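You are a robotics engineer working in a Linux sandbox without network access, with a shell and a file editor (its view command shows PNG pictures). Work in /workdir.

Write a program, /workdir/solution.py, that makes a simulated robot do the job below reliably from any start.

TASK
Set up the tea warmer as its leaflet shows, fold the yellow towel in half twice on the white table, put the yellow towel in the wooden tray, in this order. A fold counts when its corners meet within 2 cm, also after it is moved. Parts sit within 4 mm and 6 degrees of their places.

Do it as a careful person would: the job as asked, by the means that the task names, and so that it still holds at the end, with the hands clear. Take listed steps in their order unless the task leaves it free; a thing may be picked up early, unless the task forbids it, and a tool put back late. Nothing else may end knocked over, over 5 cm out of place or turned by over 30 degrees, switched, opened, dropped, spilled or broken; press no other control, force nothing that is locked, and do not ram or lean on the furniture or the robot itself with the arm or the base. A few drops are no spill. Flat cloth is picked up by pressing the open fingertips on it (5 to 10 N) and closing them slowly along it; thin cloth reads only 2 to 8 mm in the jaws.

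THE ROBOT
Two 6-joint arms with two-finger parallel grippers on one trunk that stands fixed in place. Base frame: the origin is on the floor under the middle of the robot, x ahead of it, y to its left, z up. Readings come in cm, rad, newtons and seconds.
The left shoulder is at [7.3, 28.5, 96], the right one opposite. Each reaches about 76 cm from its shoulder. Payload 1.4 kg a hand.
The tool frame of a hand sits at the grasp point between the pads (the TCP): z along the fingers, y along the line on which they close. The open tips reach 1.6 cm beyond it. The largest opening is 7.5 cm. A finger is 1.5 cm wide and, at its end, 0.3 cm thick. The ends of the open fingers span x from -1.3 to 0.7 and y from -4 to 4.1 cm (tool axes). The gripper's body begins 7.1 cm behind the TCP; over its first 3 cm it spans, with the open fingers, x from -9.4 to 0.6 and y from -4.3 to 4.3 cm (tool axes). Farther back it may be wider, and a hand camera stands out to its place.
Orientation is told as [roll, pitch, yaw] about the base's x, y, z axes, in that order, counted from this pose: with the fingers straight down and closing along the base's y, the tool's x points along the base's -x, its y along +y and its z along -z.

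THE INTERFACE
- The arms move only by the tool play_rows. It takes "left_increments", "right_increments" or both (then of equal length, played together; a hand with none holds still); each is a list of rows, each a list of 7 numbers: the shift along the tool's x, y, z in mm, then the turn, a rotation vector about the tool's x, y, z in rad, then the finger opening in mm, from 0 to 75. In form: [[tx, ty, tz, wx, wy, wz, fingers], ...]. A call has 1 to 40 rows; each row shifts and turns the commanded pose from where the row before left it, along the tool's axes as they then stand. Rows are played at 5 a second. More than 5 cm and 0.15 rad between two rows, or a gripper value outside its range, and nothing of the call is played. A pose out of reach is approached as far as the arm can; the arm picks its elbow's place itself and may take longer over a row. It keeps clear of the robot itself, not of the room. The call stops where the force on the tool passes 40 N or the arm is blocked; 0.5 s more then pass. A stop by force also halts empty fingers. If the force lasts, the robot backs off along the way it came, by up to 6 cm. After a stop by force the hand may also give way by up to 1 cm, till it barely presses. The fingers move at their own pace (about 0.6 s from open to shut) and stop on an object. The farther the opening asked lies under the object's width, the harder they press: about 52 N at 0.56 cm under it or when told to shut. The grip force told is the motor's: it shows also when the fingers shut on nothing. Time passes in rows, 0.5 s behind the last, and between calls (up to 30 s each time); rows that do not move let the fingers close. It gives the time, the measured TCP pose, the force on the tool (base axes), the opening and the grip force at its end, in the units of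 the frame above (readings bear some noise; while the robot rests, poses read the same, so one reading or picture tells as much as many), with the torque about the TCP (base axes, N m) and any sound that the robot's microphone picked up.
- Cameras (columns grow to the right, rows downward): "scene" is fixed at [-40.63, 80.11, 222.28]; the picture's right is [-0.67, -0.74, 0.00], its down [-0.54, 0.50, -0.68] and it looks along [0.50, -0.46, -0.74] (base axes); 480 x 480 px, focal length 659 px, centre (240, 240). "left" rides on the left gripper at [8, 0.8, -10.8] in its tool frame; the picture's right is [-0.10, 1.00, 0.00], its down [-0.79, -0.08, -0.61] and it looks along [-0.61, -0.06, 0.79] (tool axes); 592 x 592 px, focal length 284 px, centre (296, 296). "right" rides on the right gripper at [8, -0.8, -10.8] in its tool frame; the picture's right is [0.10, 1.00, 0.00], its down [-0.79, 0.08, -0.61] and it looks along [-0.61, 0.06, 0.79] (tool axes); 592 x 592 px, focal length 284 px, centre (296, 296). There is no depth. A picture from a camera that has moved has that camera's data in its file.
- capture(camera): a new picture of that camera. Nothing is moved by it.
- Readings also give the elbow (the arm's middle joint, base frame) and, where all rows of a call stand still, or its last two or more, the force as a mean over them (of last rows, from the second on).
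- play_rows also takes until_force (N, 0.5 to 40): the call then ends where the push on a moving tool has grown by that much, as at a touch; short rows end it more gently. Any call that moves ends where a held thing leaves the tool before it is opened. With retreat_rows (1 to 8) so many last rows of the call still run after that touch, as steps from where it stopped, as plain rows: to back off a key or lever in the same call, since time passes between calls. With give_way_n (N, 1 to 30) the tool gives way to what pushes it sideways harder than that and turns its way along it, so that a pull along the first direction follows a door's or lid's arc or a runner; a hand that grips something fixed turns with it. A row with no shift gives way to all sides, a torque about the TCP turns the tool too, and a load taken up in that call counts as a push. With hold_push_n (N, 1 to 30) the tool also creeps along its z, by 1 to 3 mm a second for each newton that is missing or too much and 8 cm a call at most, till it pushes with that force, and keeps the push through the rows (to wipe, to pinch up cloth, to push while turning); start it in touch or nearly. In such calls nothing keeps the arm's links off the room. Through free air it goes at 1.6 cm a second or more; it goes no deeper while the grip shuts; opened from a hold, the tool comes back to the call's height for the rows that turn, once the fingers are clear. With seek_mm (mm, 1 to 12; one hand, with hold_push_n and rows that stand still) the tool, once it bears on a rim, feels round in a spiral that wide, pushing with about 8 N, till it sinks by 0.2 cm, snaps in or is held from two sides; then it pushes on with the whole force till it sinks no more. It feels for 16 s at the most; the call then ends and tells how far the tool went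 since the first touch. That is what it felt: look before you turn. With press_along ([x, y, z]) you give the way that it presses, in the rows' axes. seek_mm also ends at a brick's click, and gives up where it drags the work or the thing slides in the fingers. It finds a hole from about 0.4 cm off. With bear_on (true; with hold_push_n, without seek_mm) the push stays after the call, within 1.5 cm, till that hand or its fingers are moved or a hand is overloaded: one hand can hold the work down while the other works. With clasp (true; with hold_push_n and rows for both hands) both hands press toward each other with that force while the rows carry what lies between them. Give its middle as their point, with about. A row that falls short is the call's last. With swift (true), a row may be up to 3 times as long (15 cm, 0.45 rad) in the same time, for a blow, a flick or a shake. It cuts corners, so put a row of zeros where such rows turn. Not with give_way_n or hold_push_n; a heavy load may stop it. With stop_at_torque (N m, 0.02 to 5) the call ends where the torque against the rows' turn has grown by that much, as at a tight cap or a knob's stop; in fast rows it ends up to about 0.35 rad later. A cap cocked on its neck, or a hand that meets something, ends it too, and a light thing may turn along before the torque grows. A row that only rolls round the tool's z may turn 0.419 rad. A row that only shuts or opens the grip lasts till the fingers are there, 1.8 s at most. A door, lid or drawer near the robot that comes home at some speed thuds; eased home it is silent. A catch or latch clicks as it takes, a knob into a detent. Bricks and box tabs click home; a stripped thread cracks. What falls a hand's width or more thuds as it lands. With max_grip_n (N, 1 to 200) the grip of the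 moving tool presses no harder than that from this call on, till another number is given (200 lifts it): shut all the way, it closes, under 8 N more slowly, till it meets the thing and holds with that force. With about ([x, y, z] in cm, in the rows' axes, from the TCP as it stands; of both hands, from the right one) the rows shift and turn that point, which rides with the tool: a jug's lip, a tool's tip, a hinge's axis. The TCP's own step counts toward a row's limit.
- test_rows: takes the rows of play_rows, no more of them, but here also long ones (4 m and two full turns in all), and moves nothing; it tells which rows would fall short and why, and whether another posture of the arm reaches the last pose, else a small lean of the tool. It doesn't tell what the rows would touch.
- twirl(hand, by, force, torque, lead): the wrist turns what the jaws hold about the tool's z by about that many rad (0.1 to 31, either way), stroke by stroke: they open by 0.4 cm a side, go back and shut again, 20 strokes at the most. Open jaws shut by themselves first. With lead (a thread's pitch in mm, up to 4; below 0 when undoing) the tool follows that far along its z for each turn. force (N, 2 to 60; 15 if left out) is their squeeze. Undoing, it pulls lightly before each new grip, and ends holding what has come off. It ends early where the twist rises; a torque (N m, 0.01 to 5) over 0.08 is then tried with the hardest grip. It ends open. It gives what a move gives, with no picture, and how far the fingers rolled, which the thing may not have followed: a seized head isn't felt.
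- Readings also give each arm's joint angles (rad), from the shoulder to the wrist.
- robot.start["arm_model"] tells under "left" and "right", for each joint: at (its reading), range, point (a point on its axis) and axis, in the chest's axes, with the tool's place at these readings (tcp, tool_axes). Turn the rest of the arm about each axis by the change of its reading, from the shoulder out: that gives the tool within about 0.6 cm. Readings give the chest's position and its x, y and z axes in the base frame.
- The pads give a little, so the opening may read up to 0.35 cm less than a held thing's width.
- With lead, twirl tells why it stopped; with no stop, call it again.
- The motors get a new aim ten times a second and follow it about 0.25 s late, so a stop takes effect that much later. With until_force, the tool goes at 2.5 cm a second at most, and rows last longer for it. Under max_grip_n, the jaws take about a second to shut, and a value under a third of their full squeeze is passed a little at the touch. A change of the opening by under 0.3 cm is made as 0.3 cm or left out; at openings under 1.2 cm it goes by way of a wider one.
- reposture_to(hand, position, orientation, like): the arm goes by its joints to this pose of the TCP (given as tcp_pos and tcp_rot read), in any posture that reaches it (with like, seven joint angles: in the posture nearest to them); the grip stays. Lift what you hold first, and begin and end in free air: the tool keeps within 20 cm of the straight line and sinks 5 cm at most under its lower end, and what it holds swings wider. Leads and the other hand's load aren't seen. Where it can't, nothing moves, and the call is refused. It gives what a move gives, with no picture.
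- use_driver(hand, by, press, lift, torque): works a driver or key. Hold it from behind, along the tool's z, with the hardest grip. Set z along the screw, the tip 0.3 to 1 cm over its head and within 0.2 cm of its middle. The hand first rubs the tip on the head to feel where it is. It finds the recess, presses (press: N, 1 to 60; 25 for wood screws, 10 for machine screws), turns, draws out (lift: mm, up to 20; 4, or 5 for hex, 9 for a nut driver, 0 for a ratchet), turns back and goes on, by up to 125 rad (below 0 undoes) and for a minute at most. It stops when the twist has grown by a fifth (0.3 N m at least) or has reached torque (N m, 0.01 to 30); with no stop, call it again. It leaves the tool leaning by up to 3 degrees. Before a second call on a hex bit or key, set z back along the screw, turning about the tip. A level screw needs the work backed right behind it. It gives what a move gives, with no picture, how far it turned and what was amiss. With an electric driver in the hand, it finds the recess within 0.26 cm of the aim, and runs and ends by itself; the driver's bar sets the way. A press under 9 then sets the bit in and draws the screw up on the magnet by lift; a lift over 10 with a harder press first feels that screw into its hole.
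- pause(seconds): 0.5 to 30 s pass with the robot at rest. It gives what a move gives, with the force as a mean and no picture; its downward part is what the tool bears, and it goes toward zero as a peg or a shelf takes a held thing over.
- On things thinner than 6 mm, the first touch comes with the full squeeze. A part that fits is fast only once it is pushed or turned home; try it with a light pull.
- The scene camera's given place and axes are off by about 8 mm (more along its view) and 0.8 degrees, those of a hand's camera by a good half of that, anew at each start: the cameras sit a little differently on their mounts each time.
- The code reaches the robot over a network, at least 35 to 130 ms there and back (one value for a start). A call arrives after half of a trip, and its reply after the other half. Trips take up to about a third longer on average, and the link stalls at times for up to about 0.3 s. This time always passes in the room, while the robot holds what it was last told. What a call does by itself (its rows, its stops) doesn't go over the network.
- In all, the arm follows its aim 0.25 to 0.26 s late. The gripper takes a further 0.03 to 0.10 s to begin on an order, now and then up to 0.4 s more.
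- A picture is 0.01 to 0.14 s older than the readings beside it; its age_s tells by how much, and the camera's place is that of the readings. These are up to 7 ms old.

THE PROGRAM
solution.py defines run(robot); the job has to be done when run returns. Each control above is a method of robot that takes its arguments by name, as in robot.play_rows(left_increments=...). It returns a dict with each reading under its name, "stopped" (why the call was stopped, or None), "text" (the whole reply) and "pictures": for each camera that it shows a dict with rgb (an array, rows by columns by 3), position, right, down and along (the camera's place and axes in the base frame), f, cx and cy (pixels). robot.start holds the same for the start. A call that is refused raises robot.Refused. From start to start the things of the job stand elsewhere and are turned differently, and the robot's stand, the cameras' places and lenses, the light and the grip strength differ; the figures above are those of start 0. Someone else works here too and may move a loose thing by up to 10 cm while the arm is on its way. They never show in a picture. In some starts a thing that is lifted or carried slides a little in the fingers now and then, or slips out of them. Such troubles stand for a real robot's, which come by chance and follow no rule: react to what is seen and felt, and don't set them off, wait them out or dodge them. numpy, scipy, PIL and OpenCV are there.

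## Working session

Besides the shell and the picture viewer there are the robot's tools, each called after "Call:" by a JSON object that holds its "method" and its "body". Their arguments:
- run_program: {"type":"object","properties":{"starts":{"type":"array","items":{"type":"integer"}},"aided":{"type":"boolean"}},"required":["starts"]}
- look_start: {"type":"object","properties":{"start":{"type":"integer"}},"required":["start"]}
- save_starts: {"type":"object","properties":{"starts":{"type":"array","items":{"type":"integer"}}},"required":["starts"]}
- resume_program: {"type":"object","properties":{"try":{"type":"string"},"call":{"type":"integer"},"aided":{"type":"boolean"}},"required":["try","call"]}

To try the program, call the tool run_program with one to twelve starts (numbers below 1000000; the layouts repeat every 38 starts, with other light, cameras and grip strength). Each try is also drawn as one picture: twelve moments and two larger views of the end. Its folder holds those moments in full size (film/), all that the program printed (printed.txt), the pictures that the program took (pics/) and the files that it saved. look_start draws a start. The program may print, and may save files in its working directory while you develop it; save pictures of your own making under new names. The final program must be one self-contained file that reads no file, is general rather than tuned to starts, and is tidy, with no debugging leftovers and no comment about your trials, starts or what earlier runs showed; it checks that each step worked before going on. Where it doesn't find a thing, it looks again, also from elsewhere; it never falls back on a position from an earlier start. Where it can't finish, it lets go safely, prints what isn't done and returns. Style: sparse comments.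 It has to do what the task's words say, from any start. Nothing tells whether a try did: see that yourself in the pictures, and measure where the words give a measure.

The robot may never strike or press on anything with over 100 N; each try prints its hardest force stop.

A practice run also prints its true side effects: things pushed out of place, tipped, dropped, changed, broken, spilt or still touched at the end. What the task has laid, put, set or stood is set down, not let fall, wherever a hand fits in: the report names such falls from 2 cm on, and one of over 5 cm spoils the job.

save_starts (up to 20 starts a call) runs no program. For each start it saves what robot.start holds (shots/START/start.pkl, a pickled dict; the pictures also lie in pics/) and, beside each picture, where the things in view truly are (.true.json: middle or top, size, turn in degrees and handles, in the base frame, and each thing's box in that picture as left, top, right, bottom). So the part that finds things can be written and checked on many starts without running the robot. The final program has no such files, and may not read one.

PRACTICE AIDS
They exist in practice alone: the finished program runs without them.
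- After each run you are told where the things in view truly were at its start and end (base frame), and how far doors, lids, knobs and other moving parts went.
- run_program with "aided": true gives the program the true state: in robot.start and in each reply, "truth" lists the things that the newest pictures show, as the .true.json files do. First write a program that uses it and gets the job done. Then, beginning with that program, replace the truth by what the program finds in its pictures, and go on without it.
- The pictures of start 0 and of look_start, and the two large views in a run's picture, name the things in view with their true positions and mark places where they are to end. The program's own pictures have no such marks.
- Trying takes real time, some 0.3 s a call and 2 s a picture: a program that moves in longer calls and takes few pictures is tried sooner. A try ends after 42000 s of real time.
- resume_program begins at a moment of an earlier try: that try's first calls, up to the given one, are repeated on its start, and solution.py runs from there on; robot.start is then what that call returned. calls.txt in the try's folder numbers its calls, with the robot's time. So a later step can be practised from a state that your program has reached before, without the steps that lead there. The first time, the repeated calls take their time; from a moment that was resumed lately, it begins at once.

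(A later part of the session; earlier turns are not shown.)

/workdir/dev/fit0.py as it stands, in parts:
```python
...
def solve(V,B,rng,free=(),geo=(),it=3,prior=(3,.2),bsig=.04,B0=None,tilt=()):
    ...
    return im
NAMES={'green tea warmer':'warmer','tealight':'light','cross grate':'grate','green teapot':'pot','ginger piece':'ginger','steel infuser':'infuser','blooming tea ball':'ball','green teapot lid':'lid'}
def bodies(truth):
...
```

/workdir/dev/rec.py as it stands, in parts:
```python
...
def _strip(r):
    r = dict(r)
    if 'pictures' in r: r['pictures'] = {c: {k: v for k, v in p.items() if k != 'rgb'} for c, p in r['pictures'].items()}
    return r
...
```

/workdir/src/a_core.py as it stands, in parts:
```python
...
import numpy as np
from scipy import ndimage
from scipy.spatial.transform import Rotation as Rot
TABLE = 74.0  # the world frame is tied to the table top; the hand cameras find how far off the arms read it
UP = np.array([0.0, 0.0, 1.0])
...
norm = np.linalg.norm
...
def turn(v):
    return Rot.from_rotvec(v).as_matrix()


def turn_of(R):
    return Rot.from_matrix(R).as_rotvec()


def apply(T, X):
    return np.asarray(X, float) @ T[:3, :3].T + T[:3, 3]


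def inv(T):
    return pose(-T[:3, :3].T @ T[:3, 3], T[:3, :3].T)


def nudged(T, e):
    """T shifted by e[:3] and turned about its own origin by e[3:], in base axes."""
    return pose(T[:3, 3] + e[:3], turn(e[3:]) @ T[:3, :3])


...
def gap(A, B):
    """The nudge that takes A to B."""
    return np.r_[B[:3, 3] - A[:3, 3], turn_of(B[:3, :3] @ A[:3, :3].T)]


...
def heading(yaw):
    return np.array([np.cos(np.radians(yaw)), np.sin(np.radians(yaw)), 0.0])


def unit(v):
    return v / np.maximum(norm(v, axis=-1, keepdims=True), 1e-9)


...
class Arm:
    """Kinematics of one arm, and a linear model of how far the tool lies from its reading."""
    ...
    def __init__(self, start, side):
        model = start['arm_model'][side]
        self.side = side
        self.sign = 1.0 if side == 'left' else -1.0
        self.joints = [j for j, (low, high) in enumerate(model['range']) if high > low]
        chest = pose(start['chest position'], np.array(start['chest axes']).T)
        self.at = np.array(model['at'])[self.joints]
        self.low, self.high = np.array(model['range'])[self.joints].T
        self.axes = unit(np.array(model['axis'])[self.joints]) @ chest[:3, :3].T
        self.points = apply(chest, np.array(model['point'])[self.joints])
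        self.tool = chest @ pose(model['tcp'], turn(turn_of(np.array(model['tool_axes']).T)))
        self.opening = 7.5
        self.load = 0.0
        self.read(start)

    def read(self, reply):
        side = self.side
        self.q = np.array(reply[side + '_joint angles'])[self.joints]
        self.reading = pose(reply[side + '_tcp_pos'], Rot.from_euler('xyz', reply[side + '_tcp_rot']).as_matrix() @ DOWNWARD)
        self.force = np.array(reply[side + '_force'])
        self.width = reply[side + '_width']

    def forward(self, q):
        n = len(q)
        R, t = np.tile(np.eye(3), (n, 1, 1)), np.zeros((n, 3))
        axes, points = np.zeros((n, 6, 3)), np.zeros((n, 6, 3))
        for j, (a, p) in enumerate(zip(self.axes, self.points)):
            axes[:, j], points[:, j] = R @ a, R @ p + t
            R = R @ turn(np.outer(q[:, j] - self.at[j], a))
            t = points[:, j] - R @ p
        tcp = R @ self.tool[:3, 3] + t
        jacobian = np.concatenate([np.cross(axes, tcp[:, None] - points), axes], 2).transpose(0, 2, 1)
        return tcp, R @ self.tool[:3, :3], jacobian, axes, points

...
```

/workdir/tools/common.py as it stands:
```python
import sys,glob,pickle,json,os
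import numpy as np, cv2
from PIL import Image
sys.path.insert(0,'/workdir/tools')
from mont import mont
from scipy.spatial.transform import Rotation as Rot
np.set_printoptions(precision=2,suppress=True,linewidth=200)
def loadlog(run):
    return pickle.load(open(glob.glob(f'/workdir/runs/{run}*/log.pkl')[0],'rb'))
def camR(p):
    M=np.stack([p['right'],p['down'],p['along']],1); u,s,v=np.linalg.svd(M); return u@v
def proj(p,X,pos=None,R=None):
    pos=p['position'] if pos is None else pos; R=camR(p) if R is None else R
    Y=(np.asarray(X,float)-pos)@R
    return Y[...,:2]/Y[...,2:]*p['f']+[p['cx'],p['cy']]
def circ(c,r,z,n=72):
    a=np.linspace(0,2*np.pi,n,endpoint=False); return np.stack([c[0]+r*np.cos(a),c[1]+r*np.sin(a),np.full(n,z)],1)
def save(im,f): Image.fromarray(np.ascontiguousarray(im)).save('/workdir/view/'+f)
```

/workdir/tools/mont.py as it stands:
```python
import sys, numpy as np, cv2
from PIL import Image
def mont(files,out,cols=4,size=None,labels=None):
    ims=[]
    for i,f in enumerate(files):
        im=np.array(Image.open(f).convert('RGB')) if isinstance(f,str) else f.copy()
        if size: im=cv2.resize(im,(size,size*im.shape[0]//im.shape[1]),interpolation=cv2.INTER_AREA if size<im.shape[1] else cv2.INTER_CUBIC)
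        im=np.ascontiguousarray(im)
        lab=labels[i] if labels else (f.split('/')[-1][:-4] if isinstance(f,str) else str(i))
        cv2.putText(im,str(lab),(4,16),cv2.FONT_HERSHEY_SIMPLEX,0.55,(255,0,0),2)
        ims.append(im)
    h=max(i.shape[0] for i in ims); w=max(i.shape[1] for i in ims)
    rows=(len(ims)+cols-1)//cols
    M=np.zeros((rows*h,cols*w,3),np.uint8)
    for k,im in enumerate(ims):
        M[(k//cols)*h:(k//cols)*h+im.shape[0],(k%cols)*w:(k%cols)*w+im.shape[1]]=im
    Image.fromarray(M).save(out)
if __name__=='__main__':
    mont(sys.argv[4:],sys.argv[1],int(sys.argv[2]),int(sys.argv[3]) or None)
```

View /workdir/view/m.png

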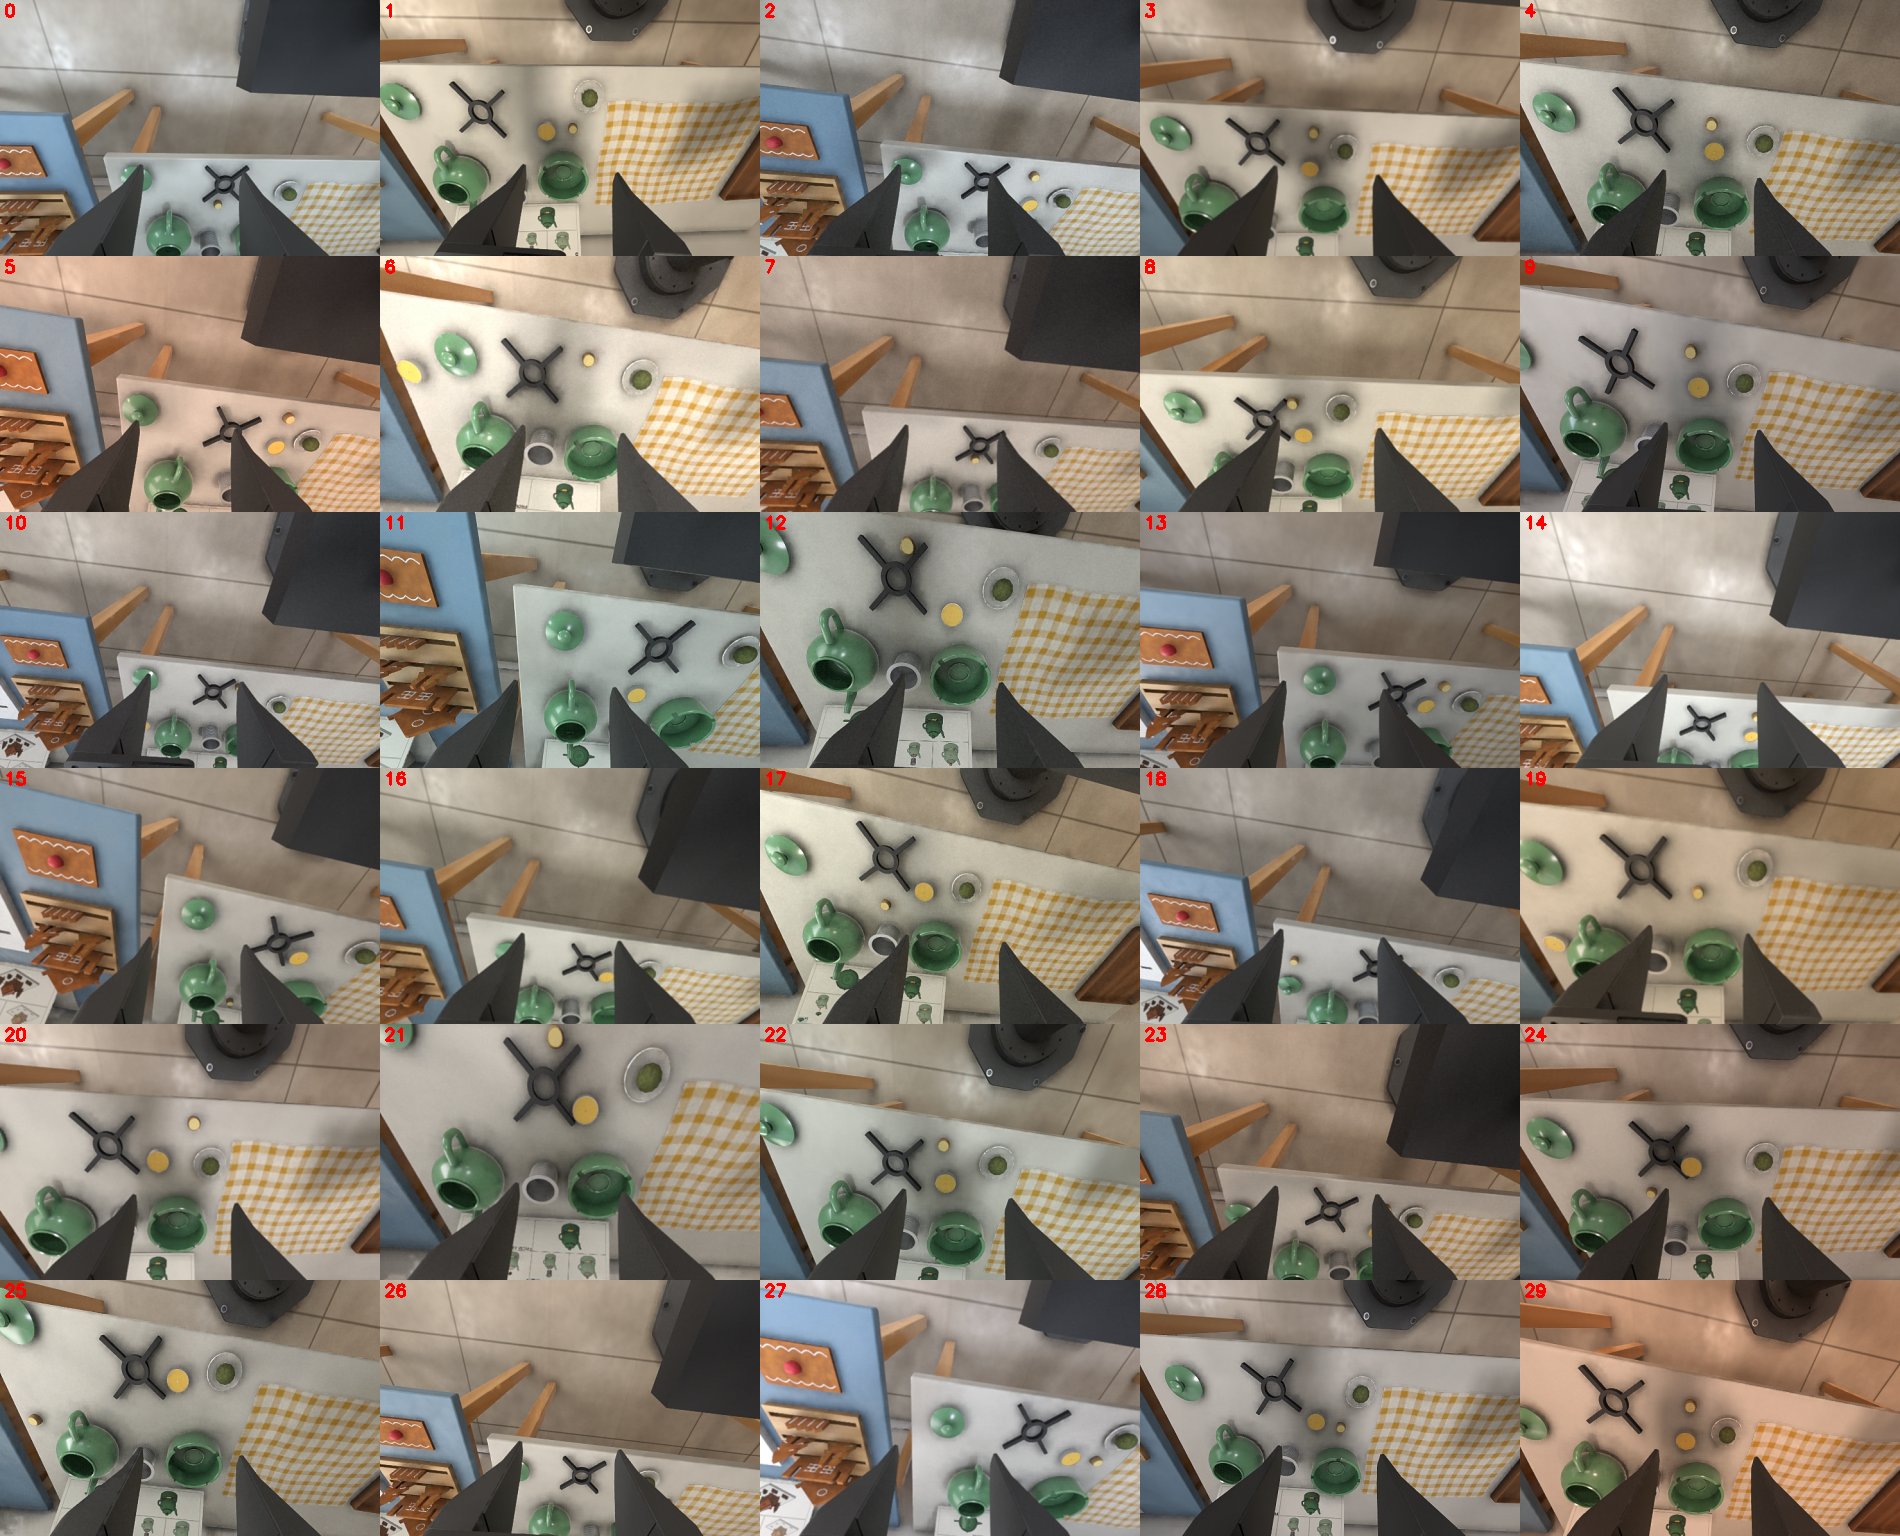

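```bash
cd /workdir; cat > src/b_shapes.py <<'E'


# ---------------------------------------------------------------- shapes

GRAIN = 0.12
GREEN, YELLOW, DARK = np.array([[-1.6, 1.6, 0.0], [0.5, 0.5, -1.0], [-0.33, -0.34, -0.33]])


def around(n):
    a = np.linspace(0, 2 * np.pi, n)
    return np.c_[np.cos(a), np.sin(a), 0 * a]


def traced(outline):
    """Points and outward normals along a counter-clockwise polyline."""
    points, normals = [], []
    for a, b in zip(np.array(outline[:-1], float), np.array(outline[1:], float)):
        n = int(norm(b - a) / GRAIN) + 2
        points.append(np.linspace(a, b, n))
        normals.append(np.tile(unit((b - a)[::-1] * [1, -1]), (n, 1)))
    return np.vstack(points), np.vstack(normals)


def lathe(profile):
    """A surface is a grid of points with a grid of normals."""
    points, normals = traced(profile)
    u = around(int(6.3 * points[:, 0].max() / GRAIN))
    return [v[:, :1, None] * u + v[:, 1:, None] * UP for v in (points, normals)]


def tube(path):
    """A round tube through points (x, z, radius)."""
    path = np.array(path, float)
    length = np.r_[0, np.cumsum(norm(np.diff(path[:, :2], axis=0), axis=1))]
    x, z, r = CubicSpline(length, path)(np.arange(0, length[-1], GRAIN)).T
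    across = unit(np.c_[-np.gradient(z), 0 * x, np.gradient(x)])
    u = around(48)
    normals = across[:, None] * u[:, :1] + u[:, 1:2] * [0, 1, 0]
    return np.c_[x, 0 * x, z][:, None] + normals * r[:, None, None], normals


def bar(yaw, start, end, half, height):
    points, normals = traced([(half, 0), (half, height), (-half, height), (-half, 0), (half, 0), (half, 0.01)])
    along = np.arange(start, end, GRAIN)[:, None, None] * heading(yaw)
    points, normals = (v[:, :1] * heading(yaw + 90) + v[:, 1:] * UP for v in (points, normals))
    return points + along, normals + 0 * along


def ring(r, z, channel):
    """A mark is rows of point, tangent, outward direction and the colour channel that is higher inside."""
    u = around(int(6.3 * r / GRAIN))
    return np.c_[u * r + z * UP, np.cross(UP, u), u, np.tile(channel, (len(u), 1))]


def stroke(a, b, outward, channel):
    points = np.linspace(a, b, int(norm(b - a) / GRAIN) + 2)
    return np.c_[points, np.tile(np.r_[unit(b - a), outward, channel], (len(points), 1))]


class Thing:
    """A rigid part. Its pose is that of its bottom centre, in the world or in the hand that holds it."""

    def __init__(self, name, colour, outlined, plain=(), marks=(), symmetry=0, cut=None):
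        self.name, self.colour, self.outlined, self.symmetry = name, colour, outlined, symmetry
        self.cut = cut or (lambda X, margin: np.zeros(len(X), bool))
        self.marks = np.vstack([np.zeros((0, 12)), *marks])
        cloud = np.vstack([points.reshape(-1, 3) for points, _ in (*outlined, *plain)])
        self.cloud = thinned(cloud[~self.cut(cloud, 0.0)], 0.1)
        self.radius, self.height = norm(self.cloud[:, :2], axis=1).max(), self.cloud[:, 2].max()
        self.tree = cKDTree(thinned(self.cloud, 0.2))
        self.pose, self.holder = None, None

    def edges(self, eye, surfaces=None):
        """Rows of point, normal across the line of sight, and colour channel (zero on an outline)."""
        rows = []
        for points, normals in self.outlined[:surfaces]:
            facing = np.einsum('ijk,ijk->ij', normals, eye - points)
            for a, b in ((np.s_[:-1], np.s_[1:]), (np.s_[:, :-1], np.s_[:, 1:])):
                flips = facing[a] * facing[b] < 0
                w = (facing[a][flips] / (facing[a][flips] - facing[b][flips]))[:, None]
                p, n = (v[a][flips] * (1 - w) + v[b][flips] * w for v in (points, normals))
                rows.append(np.c_[p, unit(n), 0 * p][~self.cut(p, 0.3)])
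        p, tangent, outward, channel = np.split(self.marks, 4, axis=1)
        n = unit(np.cross(tangent, eye - p))
        rows.append(np.c_[p, n * np.sign((n * outward).sum(1))[:, None], channel])
        return np.vstack(rows)


def thinned(cloud, size):
    return cloud[np.unique(np.round(cloud / size).astype(np.int64) @ [1, 1 << 12, 1 << 24], return_index=True)[1]]


def tea_things():
    def notches(X, margin):
        return (abs(X[:, :2]).min(1) < 0.52 + margin) & (X[:, 2] > 4.2) & (norm(X[:, :2], axis=1) > 5)

    def joints(X, margin):
        return (abs(X[:, :2]).min(1) < 0.4 + margin) & (abs(norm(X[:, :2], axis=1) - 2.4) < margin)

    quarters = [(heading(yaw), heading(yaw + 90)) for yaw in (0, 90, 180, 270)]
    rim = ring(5.59, 5.0, DARK)
    notch_sides = [stroke(u * 5.68 + v * s * 0.52 + 5 * UP, u * 6.04 + v * s * 0.52 + 5 * UP, v * s, DARK)
                   for u, v in quarters for s in (1, -1)]
    ball = [(1.58 * np.sin(a), 1.58 * (1 - np.cos(a))) for a in np.linspace(0, np.pi, 17)]
    things = [
        Thing('warmer', 'green', [lathe([(0, 0), (5.92, 0), (6.2, 0.25), (6.2, 4.8), (6.13, 5), (5.59, 5)])],
              [lathe([(5.59, 5), (5.59, 0.6), (2.36, 0.6), (2.36, 1), (2.11, 1), (2.11, 0.6), (0, 0.6)])],
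              [rim[~notches(rim[:, :3], 0.3)], *notch_sides], 90, notches),
        Thing('grate', 'black', [lathe([(1.6, 0), (2.32, 0), (2.32, 1.15), (1.6, 1.15), (1.6, 0), (1.61, 0)]),
                                 *(bar(yaw, 2.3, 6.6, 0.4, 1.15) for yaw in (0, 90, 180, 270))], (), (), 90, joints),
        Thing('teapot', 'green',
              [lathe([(0, 0), (3.66, 0), (4.62, 1), (5.34, 2), (5.74, 3), (5.74, 4), (5.64, 5), (5.32, 6), (4.67, 7),
                      (3.56, 8), (3.15, 8.2), (3.28, 8.3), (3.28, 8.8), (2.94, 8.8)]),
               tube([(4.9, 6.9, 0.55), (7.6, 7.1, 0.55), (8.7, 6.4, 0.55), (9.0, 5, 0.55), (8.7, 3.7, 0.55),
                     (7.9, 3.1, 0.55), (5.8, 2.4, 0.55)]),
               tube([(-5.5, 3.5, 1.1), (-7.3, 5.1, 0.9), (-8.1, 7, 0.7), (-8.95, 8.3, 0.55)])],
              [lathe([(2.94, 8.8), (2.94, 8)]), lathe([(3.5, 0.5), (0, 0.5)])], [ring(2.94, 8.8, DARK)], 360),
        Thing('lid', 'green',
              [lathe([(2.2, 0.8), (3.29, 0.8), (3.29, 1.0), (2.0, 1.85), (0.65, 2.4)]),
               lathe([(0.65, 2.4), (0.65, 2.65), (1.12, 2.95), (1.12, 3.35), (0.6, 3.8), (0, 3.8)])],
              [lathe([(0, 0), (2.2, 0), (2.2, 0.8)])]),
        Thing('tealight', 'yellow', [], [lathe([(0, 0), (1.9, 0), (1.9, 1.6), (0, 1.6)])], [ring(1.82, 1.56, YELLOW)]),
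        Thing('ball', 'olive', [lathe(ball)]),
        Thing('ginger', 'yellow', [lathe([(0, 0), (0.9, 0), (1.07, 0.5), (1.06, 1.1), (0.88, 1.6), (0, 1.6)])]),
        Thing('infuser', 'grey', [lathe([(0, 0), (2.65, 0), (2.65, 5.8), (3.2, 5.8), (3.2, 6), (2.53, 6)])],
              [lathe([(2.53, 6), (2.53, 0.15), (0, 0.15)])], [ring(2.53, 6, DARK)]),
        Thing('dish', 'white', [], [lathe([(0, 0), (1.8, 0), (3.0, 1.1), (1.5, 0.4), (0, 0.4)])]),
    ]
    return {thing.name: thing for thing in things}


# One finger, in the tool frame: x, distance outward from the gripping face, z.
FINGER_OUTLINE = np.array([[0.74, 2.38, -5.2], [0.69, 0.76, -1.2], [0.68, 0.28, 1.55], [0.59, 0.01, 1.52],
                           [-0.7, -0.02, 1.26], [-4.86, 0.22, -3.5]])


def finger_cloud(step):
    rows = []
    for z in np.arange(1.55, -7.2, -step):
        far = np.interp(z, [-7.2, -3.5, 1.26, 1.55], [-8.0, -4.86, -0.7, 0.55])
        thick = np.interp(z, [-7.2, -5.2, -1.2, 1.55], [2.8, 2.38, 0.76, 0.28])
        for x in np.linspace(0.7, far, int((0.7 - far) / step) + 2):
            rows += [(x, t, z) for t in np.linspace(0, thick, int(thick / step) + 2)]
    return np.array(rows)


def block(low, high, step=0.8):
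    axes = [np.linspace(a, b, int((b - a) / step) + 2) for a, b in zip(low, high)]
    grid = np.stack(np.meshgrid(*axes), -1).reshape(-1, 3)
    return grid[(np.isclose(grid, low) | np.isclose(grid, high)).any(1)]


FINGER, COARSE_FINGER = finger_cloud(0.15), finger_cloud(0.5)
HAND_BODY = np.vstack([block((-9.4, -4.6, -10.5), (0.6, 4.6, -7.1), 1.2), block((0.6, -2.6, -14.5), (10.6, 2.6, -9.0), 1.2)])


def both_fingers(finger, opening):
    return np.vstack([(finger + [0, opening / 2, 0]) * [1, s, 1] for s in (1, -1)])
E
sed -i 's/^from scipy import ndimage$/from scipy import ndimage\nfrom scipy.interpolate import CubicSpline\nfrom scipy.spatial import cKDTree/' src/a_core.py
cat > src/c_vision.py <<'E'


# ---------------------------------------------------------------- pictures

HAND = 15  # label of the fingers in a rendering; parts are numbered from 1
CLEAR_ROWS = 385  # below this row a hand camera sees its own gripper


def ramp(v, low, high):
    return np.clip((v - low) / (high - low), 0, 1)


class View:
    """A white-balanced picture with the pose of its camera."""

    def __init__(self, picture, white):
        self.rgb = picture['rgb']
        self.f, self.centre = picture['f'], np.array([picture['cx'], picture['cy']])
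        self.pose = pose(picture['position'], turn(turn_of(np.c_[picture['right'], picture['down'], picture['along']])))
        image = cv2.GaussianBlur(self.rgb.astype(np.float32), (0, 0), 0.7)
        pixels = image[:CLEAR_ROWS:3, ::3].reshape(-1, 3) + 1
        if white is None:
            white = np.median(image[470:560, 230:370], axis=(0, 1))
        for spread in (0.2, 0.1, 0.06):
            ratio = pixels / white
            level = ratio.mean(1)
            neutral = np.ptp(ratio, axis=1) < spread * level
            neutral &= level > 0.65 * np.percentile(level, 90)
            if neutral.sum() > 300:
                white = np.median(pixels[neutral], axis=0)
        self.white = white
        self.image = image / white.astype(np.float32)
        self.likeness = {}

    def project(self, X):
        Y = (X - self.pose[:3, 3]) @ self.pose[:3, :3]
        return Y[..., :2] / np.maximum(Y[..., 2:], 0.5) * self.f + self.centre, Y[..., 2]

    def on_plane(self, pixels, z):
        rays = np.insert((np.asarray(pixels) - self.centre) / self.f, 2, 1.0, axis=-1) @ self.pose[:3, :3].T
        return self.pose[:3, 3] + rays * (z - self.pose[2, 3]) / np.minimum(rays[..., 2:], -0.05)

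    def like(self, colour):
        """How much each pixel looks like the colour, from 0 to 1."""
        if not self.likeness:
            r, g, b = cv2.split(cv2.GaussianBlur(self.image, (0, 0), 1.0))
            level = (r + g + b) / 3
            green, yellow = (g - r) / (level + 0.1), ((r + g) / 2 - b) / (level + 0.1)
            neutral = ramp(green, 0.18, 0.08) * ramp(yellow, 0.25, 0.12)
            ground = cv2.blur(cv2.dilate(cv2.medianBlur(level, 5), np.ones((15, 15))), (15, 15))
            self.likeness = {
                'green': ramp(green, 0.1, 0.25) * ramp(yellow - green, 0.25, 0.1),
                'yellow': ramp(yellow, 0.12, 0.3) * ramp(green, 0.05, -0.02),
                'olive': ramp(yellow, 0.15, 0.3) * ramp(green, -0.06, 0.0) * ramp(yellow - green, 0.05, 0.2) * ramp(level, 0.7, 0.55),
                'black': ramp(level, 0.6, 0.4) * neutral,
                'grey': ramp(level / ground, 0.92, 0.72) * neutral * ramp(level, 0.15, 0.3),
            }
        return self.likeness[colour]


def lookup(image, pixels, outside=0):
    """Nearest values of a half-size or full-size map of the picture."""
    at = np.floor(pixels * (image.shape[1] / 592)).astype(int)
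    inside = (at >= 0).all(-1) & (at[..., 0] < image.shape[1]) & (at[..., 1] < image.shape[0])
    return np.where(inside, image[at[..., 1] * inside, at[..., 0] * inside], outside)


def render(view, clouds):
    """Half-size depth and label maps of labelled point clouds."""
    key = np.full((CLEAR_ROWS // 2, 296), 1e7, np.float32)
    for label, cloud in clouds:
        u, depth = view.project(cloud)
        keep = (depth > 2) & (u >= 0).all(1) & (u[:, 0] < 592) & (u[:, 1] < CLEAR_ROWS - 1)
        u = (u[keep] / 2).astype(int)
        np.minimum.at(key.ravel(), u[:, 1] * 296 + u[:, 0], (np.round(depth[keep] * 50) * 16 + label).astype(np.float32))
    key = cv2.erode(key, np.ones((3, 3))).astype(int)
    return key // 16 / 50, key % 16


def edge_offsets(image, pixels, normals, channels, reach):
    """Where along each normal its channel drops most sharply, and by how much."""
    s = np.arange(-np.ceil(reach.max()) - 2, np.ceil(reach.max()) + 2.1, 0.5)
    at = (pixels[:, None] + s[:, None] * normals[:, None] - 0.5).astype(np.float32)
    values = cv2.remap(image, at[..., 0], at[..., 1], cv2.INTER_LINEAR, borderMode=cv2.BORDER_REPLICATE)
    values = (values * channels[:, None]).sum(2)
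    drop, s = values[:, :-4] - values[:, 4:], s[2:-2]
    near = s / reach[:, None]
    i, j = np.arange(len(drop)), (drop * np.exp(-0.5 * near ** 2) * (abs(near) <= 1)).argmax(1)
    for _ in range(3):
        j = np.clip(j, 1, len(s) - 2)
        j = np.clip(j + (drop[i, j + 1] > drop[i, j]) - (drop[i, j - 1] > drop[i, j]), 1, len(s) - 2)
    a, b, c = drop[i, j - 1], drop[i, j], drop[i, j + 1]
    return s[j] + 0.5 * np.clip(0.5 * (a - c) / np.minimum(a - 2 * b + c, -1e-6), -1, 1), b


def image_normals(view, X, N):
    """Pixels, unit normals in the picture, and pixels per cm of shift, for edge points X with normals N."""
    u, depth = view.project(X)
    n = (N @ view.pose[:3, :3])[:, :2]
    return u, unit(n), N * (view.f / np.maximum(depth, 0.5) / np.maximum(norm(n, axis=1), 1e-3))[:, None]


def camera_mount(view, reading, opening):
    """The camera's pose in the frame of the fingers, fitted to their outline in a picture of the empty hand."""
    sides = []
    for s in (1, -1):
        corners = (FINGER_OUTLINE + [0, opening / 2, 0]) * [1, s, 1]
        for a, b, n in zip(corners, corners[1:], (12, 12, 2, 4, 22)):
            sides += [np.r_[a + (b - a) * t, (b - a) * s] for t in 0.05 + 0.9 * (np.arange(n) + 0.5) / n]
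    X, tangents = np.split(np.array(sides), 2, axis=1)
    nominal = view.pose = inv(reading) @ view.pose
    prior = np.repeat([0.35, 0.005], 3) ** -2.0
    for reach in (24, 18, 14, 10, 6, 4, 3, 2, 2):
        N = unit(np.cross(tangents, X - view.pose[:3, 3]))
        u, n, a = image_normals(view, X, N * np.sign(N[0, 1]))
        image = np.log(view.image + 0.25) if reach > 4 else view.image * 1.6
        e, strength = edge_offsets(image, u, n, np.tile(DARK, (len(X), 1)), np.full(len(X), reach))
        w = (strength > 0.1) / (1 + (e / max(0.5, reach / 2.5)) ** 2) ** 2 / 0.09
        J = -np.c_[a, np.cross(X - view.pose[:3, 3], a)]
        step = np.linalg.solve(J.T @ (J * w[:, None]) + np.diag(prior), J.T @ (w * e) + prior * gap(view.pose, nominal))
        view.pose = nudged(view.pose, step)
    return view.pose, np.mean((abs(e) < 0.8) & (strength > 0.1))


# ---------------------------------------------------------------- what is where

OUTLINE_CHANNEL = {'green': GREEN, 'yellow': YELLOW, 'black': DARK, 'grey': DARK, 'olive': np.array([-0.3, 0.0, -0.7])}
ON_TABLE = (20.0, 20.0, 0.02, 0.002, 0.002, 0.06)


class World:
    """One Kalman filter over the arms' errors and the parts' poses, fed by edges in the hand cameras' pictures."""

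    def __init__(self, arms):
        self.arms = arms
        self.things = tea_things()
        self.slots, size = {}, 0
        for item, n in [(arm, len(Arm.SPREAD)) for arm in arms] + [(thing, 6) for thing in self.things.values()]:
            self.slots[item], size = slice(size, size + n), size + n
        self.cov = np.eye(size)
        for arm in arms:
            arm.errors = np.zeros(len(Arm.SPREAD))
            self.forget(arm, Arm.SPREAD)

    def forget(self, item, spread):
        slot = self.slots[item]
        self.cov[slot], self.cov[:, slot] = 0, 0
        self.cov[slot, slot] = np.diag(np.square(spread))

    def loosen(self, item, spread):
        slot = self.slots[item]
        self.cov[slot, slot] += np.diag(np.square(spread))

    def arm_moved(self, arm, before):
        local = slice(self.slots[arm].stop - 6, self.slots[arm].stop)
        keep = np.exp(-norm(arm.q - before) / 0.5 - 0.02)
        arm.errors[-6:] *= keep
        self.cov[local] *= keep
        self.cov[:, local] *= keep
        self.cov[local, local] += np.diag((1 - keep ** 2) * Arm.SPREAD[-6:] ** 2)

    def put(self, thing, T, spread, holder=None):
        thing.pose, thing.holder = T if holder is None else inv(holder.pose) @ T, holder
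        self.forget(thing, spread)

    def known(self):
        return [thing for thing in self.things.values() if thing.pose is not None]

    def snapshot(self):
        return self.cov.copy(), [arm.errors.copy() for arm in self.arms], [thing.pose for thing in self.things.values()]

    def restore(self, snapshot):
        self.cov = snapshot[0].copy()
        for arm, errors in zip(self.arms, snapshot[1]):
            arm.errors = errors.copy()
        for thing, T in zip(self.things.values(), snapshot[2]):
            thing.pose = T

    def correct(self, x):
        for arm in self.arms:
            arm.errors = arm.errors + x[self.slots[arm]]
        for thing in self.known():
            thing.pose = nudged(thing.pose, x[self.slots[thing]])

    def rendering(self, view, arm, things):
        view.pose = arm.pose @ arm.mount
        labels = list(self.things.values())
        clouds = [(labels.index(thing) + 1, apply(thing.place, thing.cloud)) for thing in things]
        return render(view, clouds + [(HAND, apply(arm.pose, both_fingers(FINGER, arm.width)))])

    def visible_edges(self, view, arm, things):
        depths, labels = self.rendering(view, arm, self.known())
        colours = np.array(['table'] + [thing.colour for thing in self.things.values()] + ['hand'] * HAND)
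        near_hand = cv2.dilate((labels == HAND).astype(np.uint8), np.ones((3, 3)))
        found = {}
        for thing in things:
            T = thing.place
            E = thing.edges(apply(inv(T), view.pose[:3, 3]))
            X = apply(T, E[:, :3])
            u, n, _ = image_normals(view, X, E[:, 3:6] @ T[:3, :3].T)
            depth = view.project(X)[1]
            outline = ~E[:, 6:].any(1)
            behind, within = colours[lookup(labels, u + 6 * n)], lookup(labels, u - 2 * n)
            ok = (u > 5).all(1) & (u[:, 0] < 587) & (depth > 3) & (lookup(near_hand, u, 1) == 0)
            ok &= (within == list(self.things).index(thing.name) + 1) & (lookup(depths, u) > depth - np.where(outline, 3.0, 1.0))
            ok &= ~outline | ((behind != thing.colour) & (behind != 'hand') & (lookup(depths, u + 6 * n) > depth - 0.5))
            E[outline, 6:] = OUTLINE_CHANNEL.get(thing.colour, 0)
            if thing.colour in ('black', 'grey'):
                E[outline & (behind == 'green'), 6:] = -GREEN
            if ok.sum() >= 12:
                first = np.unique(np.c_[u[ok] // 4, outline[ok]], axis=0, return_index=True)[1]
                found[thing] = E[ok][first]
        return found

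    def fit(self, view, arm, things):
        """Updates the filter from one picture. Gives, for each part in view, the share of its edges that were met."""
        prior, x = np.linalg.inv(self.cov), np.zeros(len(self.cov))
        sensitivity = arm.sensitivity(arm.q)
        for stage, widest in enumerate((28, 18, 11, 7, 4, 3, 2, 2)):
            view.pose = arm.pose @ arm.mount
            if stage in (0, 2, 4):
                edges = self.visible_edges(view, arm, things)
            info, pull, met = prior.copy(), -prior @ x, {}
            for thing, E in edges.items():
                T = thing.place
                X = apply(T, E[:, :3])
                u, n, a = image_normals(view, X, E[:, 3:6] @ T[:3, :3].T)
                J = np.zeros((len(E), len(x)))
                J[:, self.slots[thing]] = np.c_[a, np.cross(X - T[:3, 3], a)]
                if thing.holder is arm:
                    J[:, self.slots[thing]] = J[:, self.slots[thing]] @ np.kron(np.eye(2), arm.pose[:3, :3])
                else:
                    J[:, self.slots[arm]] = -np.c_[a, np.cross(X - arm.pose[:3, 3], a)] @ sensitivity
                reach = np.clip(3 * np.sqrt(((J @ self.cov) * J).sum(1)) + 2, 2, widest)
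                e, strength = edge_offsets(view.image, u, n, E[:, 6:], reach)
                noise = np.hypot(0.35, 0.025 * norm(a, axis=1))
                w = ramp(strength, 0.025, 0.1) / (1 + (e / np.maximum(1.3 * noise, reach / 3)) ** 2) ** 2
                w *= min(1, 40 / len(E)) / noise ** 2
                info += J.T @ (J * w[:, None])
                pull += J.T @ (w * e)
                met[thing] = np.mean((strength > 0.04) & (abs(e) < 0.6 + 1.5 * noise))
            step = np.linalg.solve(info, pull)
            x += step
            self.correct(step)
        self.cov = np.linalg.inv(info)
        self.cov = (self.cov + self.cov.T) / 2
        view.pose = arm.pose @ arm.mount
        view.edges = edges
        return met

    def match(self, view, thing, E, origins, free):
        """Colour contrast across the edges E for each origin, scaled down where they are hidden."""
        inset = 0.3 if thing.radius < 3.25 or thing.colour == 'black' else 0.5
        inner, outer = (view.project(origins[:, None] + E[:, :3] + s * inset * E[:, 3:6])[0] for s in (-1, 1))
        seen = lookup(free, inner) & lookup(free, outer)
        like = view.like(thing.colour)
        contrast = ((lookup(like, inner) - lookup(like, outer)) * seen).sum(1)
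        return contrast / np.maximum(seen.sum(1), 0.7 * len(E))

    def candidates(self, view, arm, thing, z, near, span):
        others = [other for other in self.known() if other is not thing and other.name != 'dish']
        free = self.rendering(view, arm, others)[1] == 0
        grid = np.stack(np.meshgrid(*[np.arange(-3.8, 4, 0.4)] * 2, [0.0]), -1).reshape(-1, 3)
        tiles = near + np.stack(np.meshgrid(*(np.arange(-s, s + 0.1, 8) for s in span), [0.0]), -1).reshape(-1, 3)
        tiles[:, 2] = z
        u = view.project(tiles)[0]
        origins, scores = [], []
        for tile in tiles[(abs(u - [296, 190]) < [380, 270]).all(1)]:
            E = thing.edges(view.pose[:3, 3] - tile, 1)
            origins.append(tile + grid)
            scores.append(self.match(view, thing, E[::max(1, len(E) // 45)], origins[-1], free))
        origins, scores = np.vstack(origins + [near]), np.hstack(scores + [0])
        for _ in range(4):
            best = scores.argmax()
            if scores[best] < 0.3:
                return
            yield origins[best], scores[best]
            scores[norm(origins - origins[best], axis=1) < 3] = 0

    def best_yaw(self, view, arm, thing):
        free = self.rendering(view, arm, [])[1] == 0
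        T, yaws, scores = thing.place, np.arange(0, thing.symmetry, thing.symmetry / 90), []
        for yaw in yaws:
            R = turn(UP * np.radians(yaw))
            E = thing.edges((view.pose[:3, 3] - T[:3, 3]) @ R) if thing.outlined[1:] else thing.marks[:, [0, 1, 2, 6, 7, 8]]
            E = E[norm(E[:, :2], axis=1) > (5.65 if thing.colour == 'green' else 2.6)]
            E = np.c_[E[:, :3] @ R.T, E[:, 3:6] @ R.T]
            if thing.outlined[1:]:
                scores.append(self.match(view, thing, E[::3], T[None, :3, 3], free)[0])
            else:
                inner, outer = (view.project(T[:3, 3] + E[:, :3] + s * 0.2 * E[:, 3:])[0] for s in (-1, 1))
                step = lookup(view.image[..., 1], outer) - lookup(view.image[..., 1], inner)
                scores.append(np.mean(np.clip(step / 0.06, -1, 1) * lookup(free, inner)))
        return yaws[np.argmax(scores)], max(scores)

    def find(self, view, arm, thing, z=TABLE, near=(46.0, -36.0, 0.0), span=(28, 44)):
        """Searches the picture for a part standing at height z and takes the best fit into the filter."""
        thing.pose, thing.holder = None, None
        before, best = self.snapshot(), (0.0, None)
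        for origin, score in list(self.candidates(view, arm, thing, z, np.array(near), span)):
            self.restore(before)
            self.put(thing, pose(origin), ON_TABLE)
            self.cov[self.slots[thing], self.slots[thing]] = np.diag(np.square((0.4, 0.4) + ON_TABLE[2:]))
            if thing.colour == 'black':
                thing.pose = pose(origin, turn(UP * np.radians(self.best_yaw(view, arm, thing)[0])))
            met = self.fit(view, arm, self.known())
            log('     cand', thing.name, origin, round(score, 2), {t.name: round(float(m), 2) for t, m in met.items()})
            quality = met.get(thing, 0) * score
            if quality > best[0]:
                best = quality, self.snapshot()
        self.restore(best[1] if best[0] > 0.3 else before)
        return best[0] > 0.3
E
python - <<'E'
import re
p='/workdir/src/a_core.py'; s=open(p).read()
s=s.replace("""    def forward(self, q):""","""    @property
    def pose(self):
        return nudged(self.reading, self.error_terms @ self.errors)

    def forward(self, q):""")
s=s.replace("""        self.width = reply[side + '_width']
""","""        self.width = reply[side + '_width']
        self.error_terms = self.sensitivity(self.q)
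""")
s=s.replace("""        self.load = 0.0
""","""        self.load = 0.0
        self.errors = np.zeros(len(self.SPREAD))
        self.mount = self.white = None
""")
open(p,'w').write(s)
p='/workdir/src/b_shapes.py'; s=open(p).read()
s=s.replace("""    def edges(self, eye""","""    @property
    def place(self):
        return self.pose if self.holder is None else self.holder.pose @ self.pose

    def edges(self, eye""")
open(p,'w').write(s)
p='/workdir/src/c_vision.py'; s=open(p).read()
s=s.replace("            arm.errors = np.zeros(len(Arm.SPREAD))\n","").replace("sensitivity = arm.sensitivity(arm.q)\n        for","for").replace("@ sensitivity","@ arm.error_terms")
open(p,'w').write(s)
E
cat > tools/dv.py <<'E'
import sys,os; sys.path.insert(0,'/workdir/tools')
from common import *
import time
def log(*a): print(*a)
for _f in sorted(glob.glob('/workdir/src/*.py')): exec(compile(open(_f).read(),_f,'exec'))
NAMES={'green tea warmer':'warmer','tealight':'tealight','cross grate':'grate','green teapot':'teapot','ginger piece':'ginger','steel infuser':'infuser','blooming tea ball':'ball','green teapot lid':'lid','little dish':'dish'}
def true_poses(truth):
    out={}
    for t in truth:
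        if t['name'] in NAMES:
            n=NAMES[t['name']]; T=pose([*t['centre'][:2],74.42 if n=='ball' else 74.],turn(UP*np.radians(t['yaw'])))
            if n=='teapot': T=T@pose([-.18,0,0])
            out[n]=T
    return out
def shot_truth(s):
    out={}
    for f in glob.glob(f'/workdir/shots/{s}/pics/*.true.json'):
        for t in json.load(open(f))['things']: out[t['name']]=t
    return list(out.values())
def overlay(view,edges=None,s=1,rows=400):
    im=cv2.resize(view.rgb[:rows],None,fx=s,fy=s,interpolation=cv2.INTER_CUBIC)
    for th,E in (edges or view.edges).items():
        T=th.place; u,n,a=image_normals(view,apply(T,E[:,:3]),E[:,3:6]@T[:3,:3].T)
        e,b=edge_offsets(view.image,u,n,E[:,6:],np.full(len(E),3.)); ok=(b>.04)&(abs(e)<.6+1.5*np.hypot(.35,.025*norm(a,axis=1)))
        for q,k in zip(u,ok): cv2.circle(im,(int(q[0]*s),int(q[1]*s)),1,(0,0,255) if k else (255,0,0),-1)
    return im
E
cat > dev/t1.py <<'E'
exec(open('/workdir/tools/dv.py').read())
s=int(sys.argv[1]); start=pickle.load(open(f'/workdir/shots/{s}/start.pkl','rb')); L=pickle.load(open(f'/workdir/runs/007_start{s}/log.pkl','rb'))
t=time.time(); arms=[Arm(start,h) for h in('left','right')]; W=World(arms); print('init',time.time()-t)
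for a in arms:
    v=View(start['pictures'][a.side],None); a.mount,q=camera_mount(v,a.reading,a.width); print(a.side,a.mount[:3,3],q,v.white)
a=arms[1]; ims=[]
for n,T in true_poses(shot_truth(s)).items(): W.put(W.things[n],T,(.1,.1,.02,.002,.002,.02))
for c,r,l in L[:16]:
    q=a.q; a.read(l); W.arm_moved(a,q); t=time.time(); v=View(r['pictures'][c],a.white); a.white=v.white; P=a.pose
    met=W.fit(v,a,W.known()); g=gap(P,a.pose); print(g[:3],np.degrees(g[3:]),{k.name:round(float(m),2) for k,m in met.items()},round(time.time()-t,2))
    ims.append(overlay(v))
mont(ims[:12],'/workdir/view/m.png',3)
E
python dev/t1.py 8
```

```text
init 0.058223724365234375
left [  7.75   0.73 -10.89] 0.9615384615384616 [194.43 183.5  164.24]
right [  7.88  -0.61 -10.52] 0.9230769230769231 [192.15 175.08 151.93]
[-0.25  0.14  0.32] [ 1.29 -1.51 -3.04] {'warmer': 0.93, 'grate': 0.96, 'teapot': 1.0, 'lid': 1.0, 'tealight': 1.0, 'ball': 1.0, 'ginger': 1.0, 'infuser': 0.56} 0.14
[ 0.14 -0.2  -0.45] [ 0.23  0.11 -0.14] {'warmer': 0.92, 'grate': 1.0, 'teapot': 0.78, 'lid': 1.0, 'tealight': 1.0, 'ball': 1.0, 'ginger': 0.78, 'infuser': 0.49} 0.15
[ 0.43 -0.26  0.59] [-0.22 -0.66 -0.13] {'warmer': 0.89, 'teapot': 0.77, 'infuser': 0.47} 0.12
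[ 0.34 -0.17 -0.53] [ 0.33  0.15 -0.17] {'warmer': 0.71, 'grate': 0.99, 'teapot': 0.66, 'lid': 1.0, 'infuser': 0.55} 0.12
[-0.05  0.09 -0.31] [-0.25 -0.25 -0.02] {'warmer': 0.92, 'grate': 0.91, 'teapot': 0.0, 'lid': 0.89, 'tealight': 1.0, 'ball': 0.98, 'ginger': 0.93, 'infuser': 0.48} 0.12
[-0.16  0.04 -0.13] [-0.68  0.59 -0.15] {'warmer': 0.84, 'grate': 1.0, 'tealight': 1.0, 'ball': 1.0, 'ginger': 0.85, 'infuser': 0.58} 0.12
[ 0.04  0.2  -0.14] [0.59 0.06 0.06] {'warmer': 0.96, 'grate': 0.96, 'teapot': 0.28, 'lid': 0.81, 'tealight': 1.0, 'ball': 1.0, 'ginger': 0.77, 'infuser': 0.44} 0.14
[-0.1   0.19 -0.01] [0.12 0.25 0.06] {'warmer': 0.86, 'grate': 1.0, 'teapot': 0.0, 'tealight': 1.0, 'ball': 1.0, 'infuser': 0.56} 0.13
[-0.16  0.09 -0.09] [0.16 0.36 0.03] {'warmer': 0.94, 'grate': 1.0, 'teapot': 0.3, 'tealight': 1.0, 'infuser': 0.43} 0.13
[-0.02 -0.04 -0.03] [-0.11  0.07 -0.04] {'warmer': 0.93, 'teapot': 0.55, 'infuser': 0.4} 0.12
[-0.06  0.19 -0.05] [0.03 0.12 0.11] {'warmer': 0.91, 'grate': 1.0, 'teapot': 0.51, 'lid': 1.0, 'tealight': 1.0, 'ginger': 0.93, 'infuser': 0.35} 0.15
[-0.04  0.   -0.15] [0.03 0.1  0.11] {'warmer': 0.75, 'grate': 1.0, 'teapot': 0.63, 'lid': 1.0, 'tealight': 1.0, 'ball': 0.97, 'ginger': 0.97, 'infuser': 0.46} 0.15
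[ 0.09  0.06 -0.11] [ 0.21  0.29 -0.07] {'warmer': 0.83, 'teapot': 0.7, 'infuser': 0.56} 0.12
[ 0.09  0.01 -0.17] [0.3  0.05 0.16] {'warmer': 0.86, 'teapot': 0.74, 'infuser': 0.55} 0.12
[-0.23  0.07 -0.29] [0.1  0.26 0.04] {'warmer': 0.92, 'grate': 0.98, 'teapot': 0.82, 'tealight': 1.0, 'ball': 1.0, 'ginger': 1.0, 'infuser': 0.6} 0.14
[ 0.02 -0.17  0.04] [ 0.13  0.07 -0.22] {'warmer': 0.78, 'grate': 0.93, 'teapot': 0.74, 'lid': 0.85, 'tealight': 1.0, 'infuser': 0.42} 0.13
```

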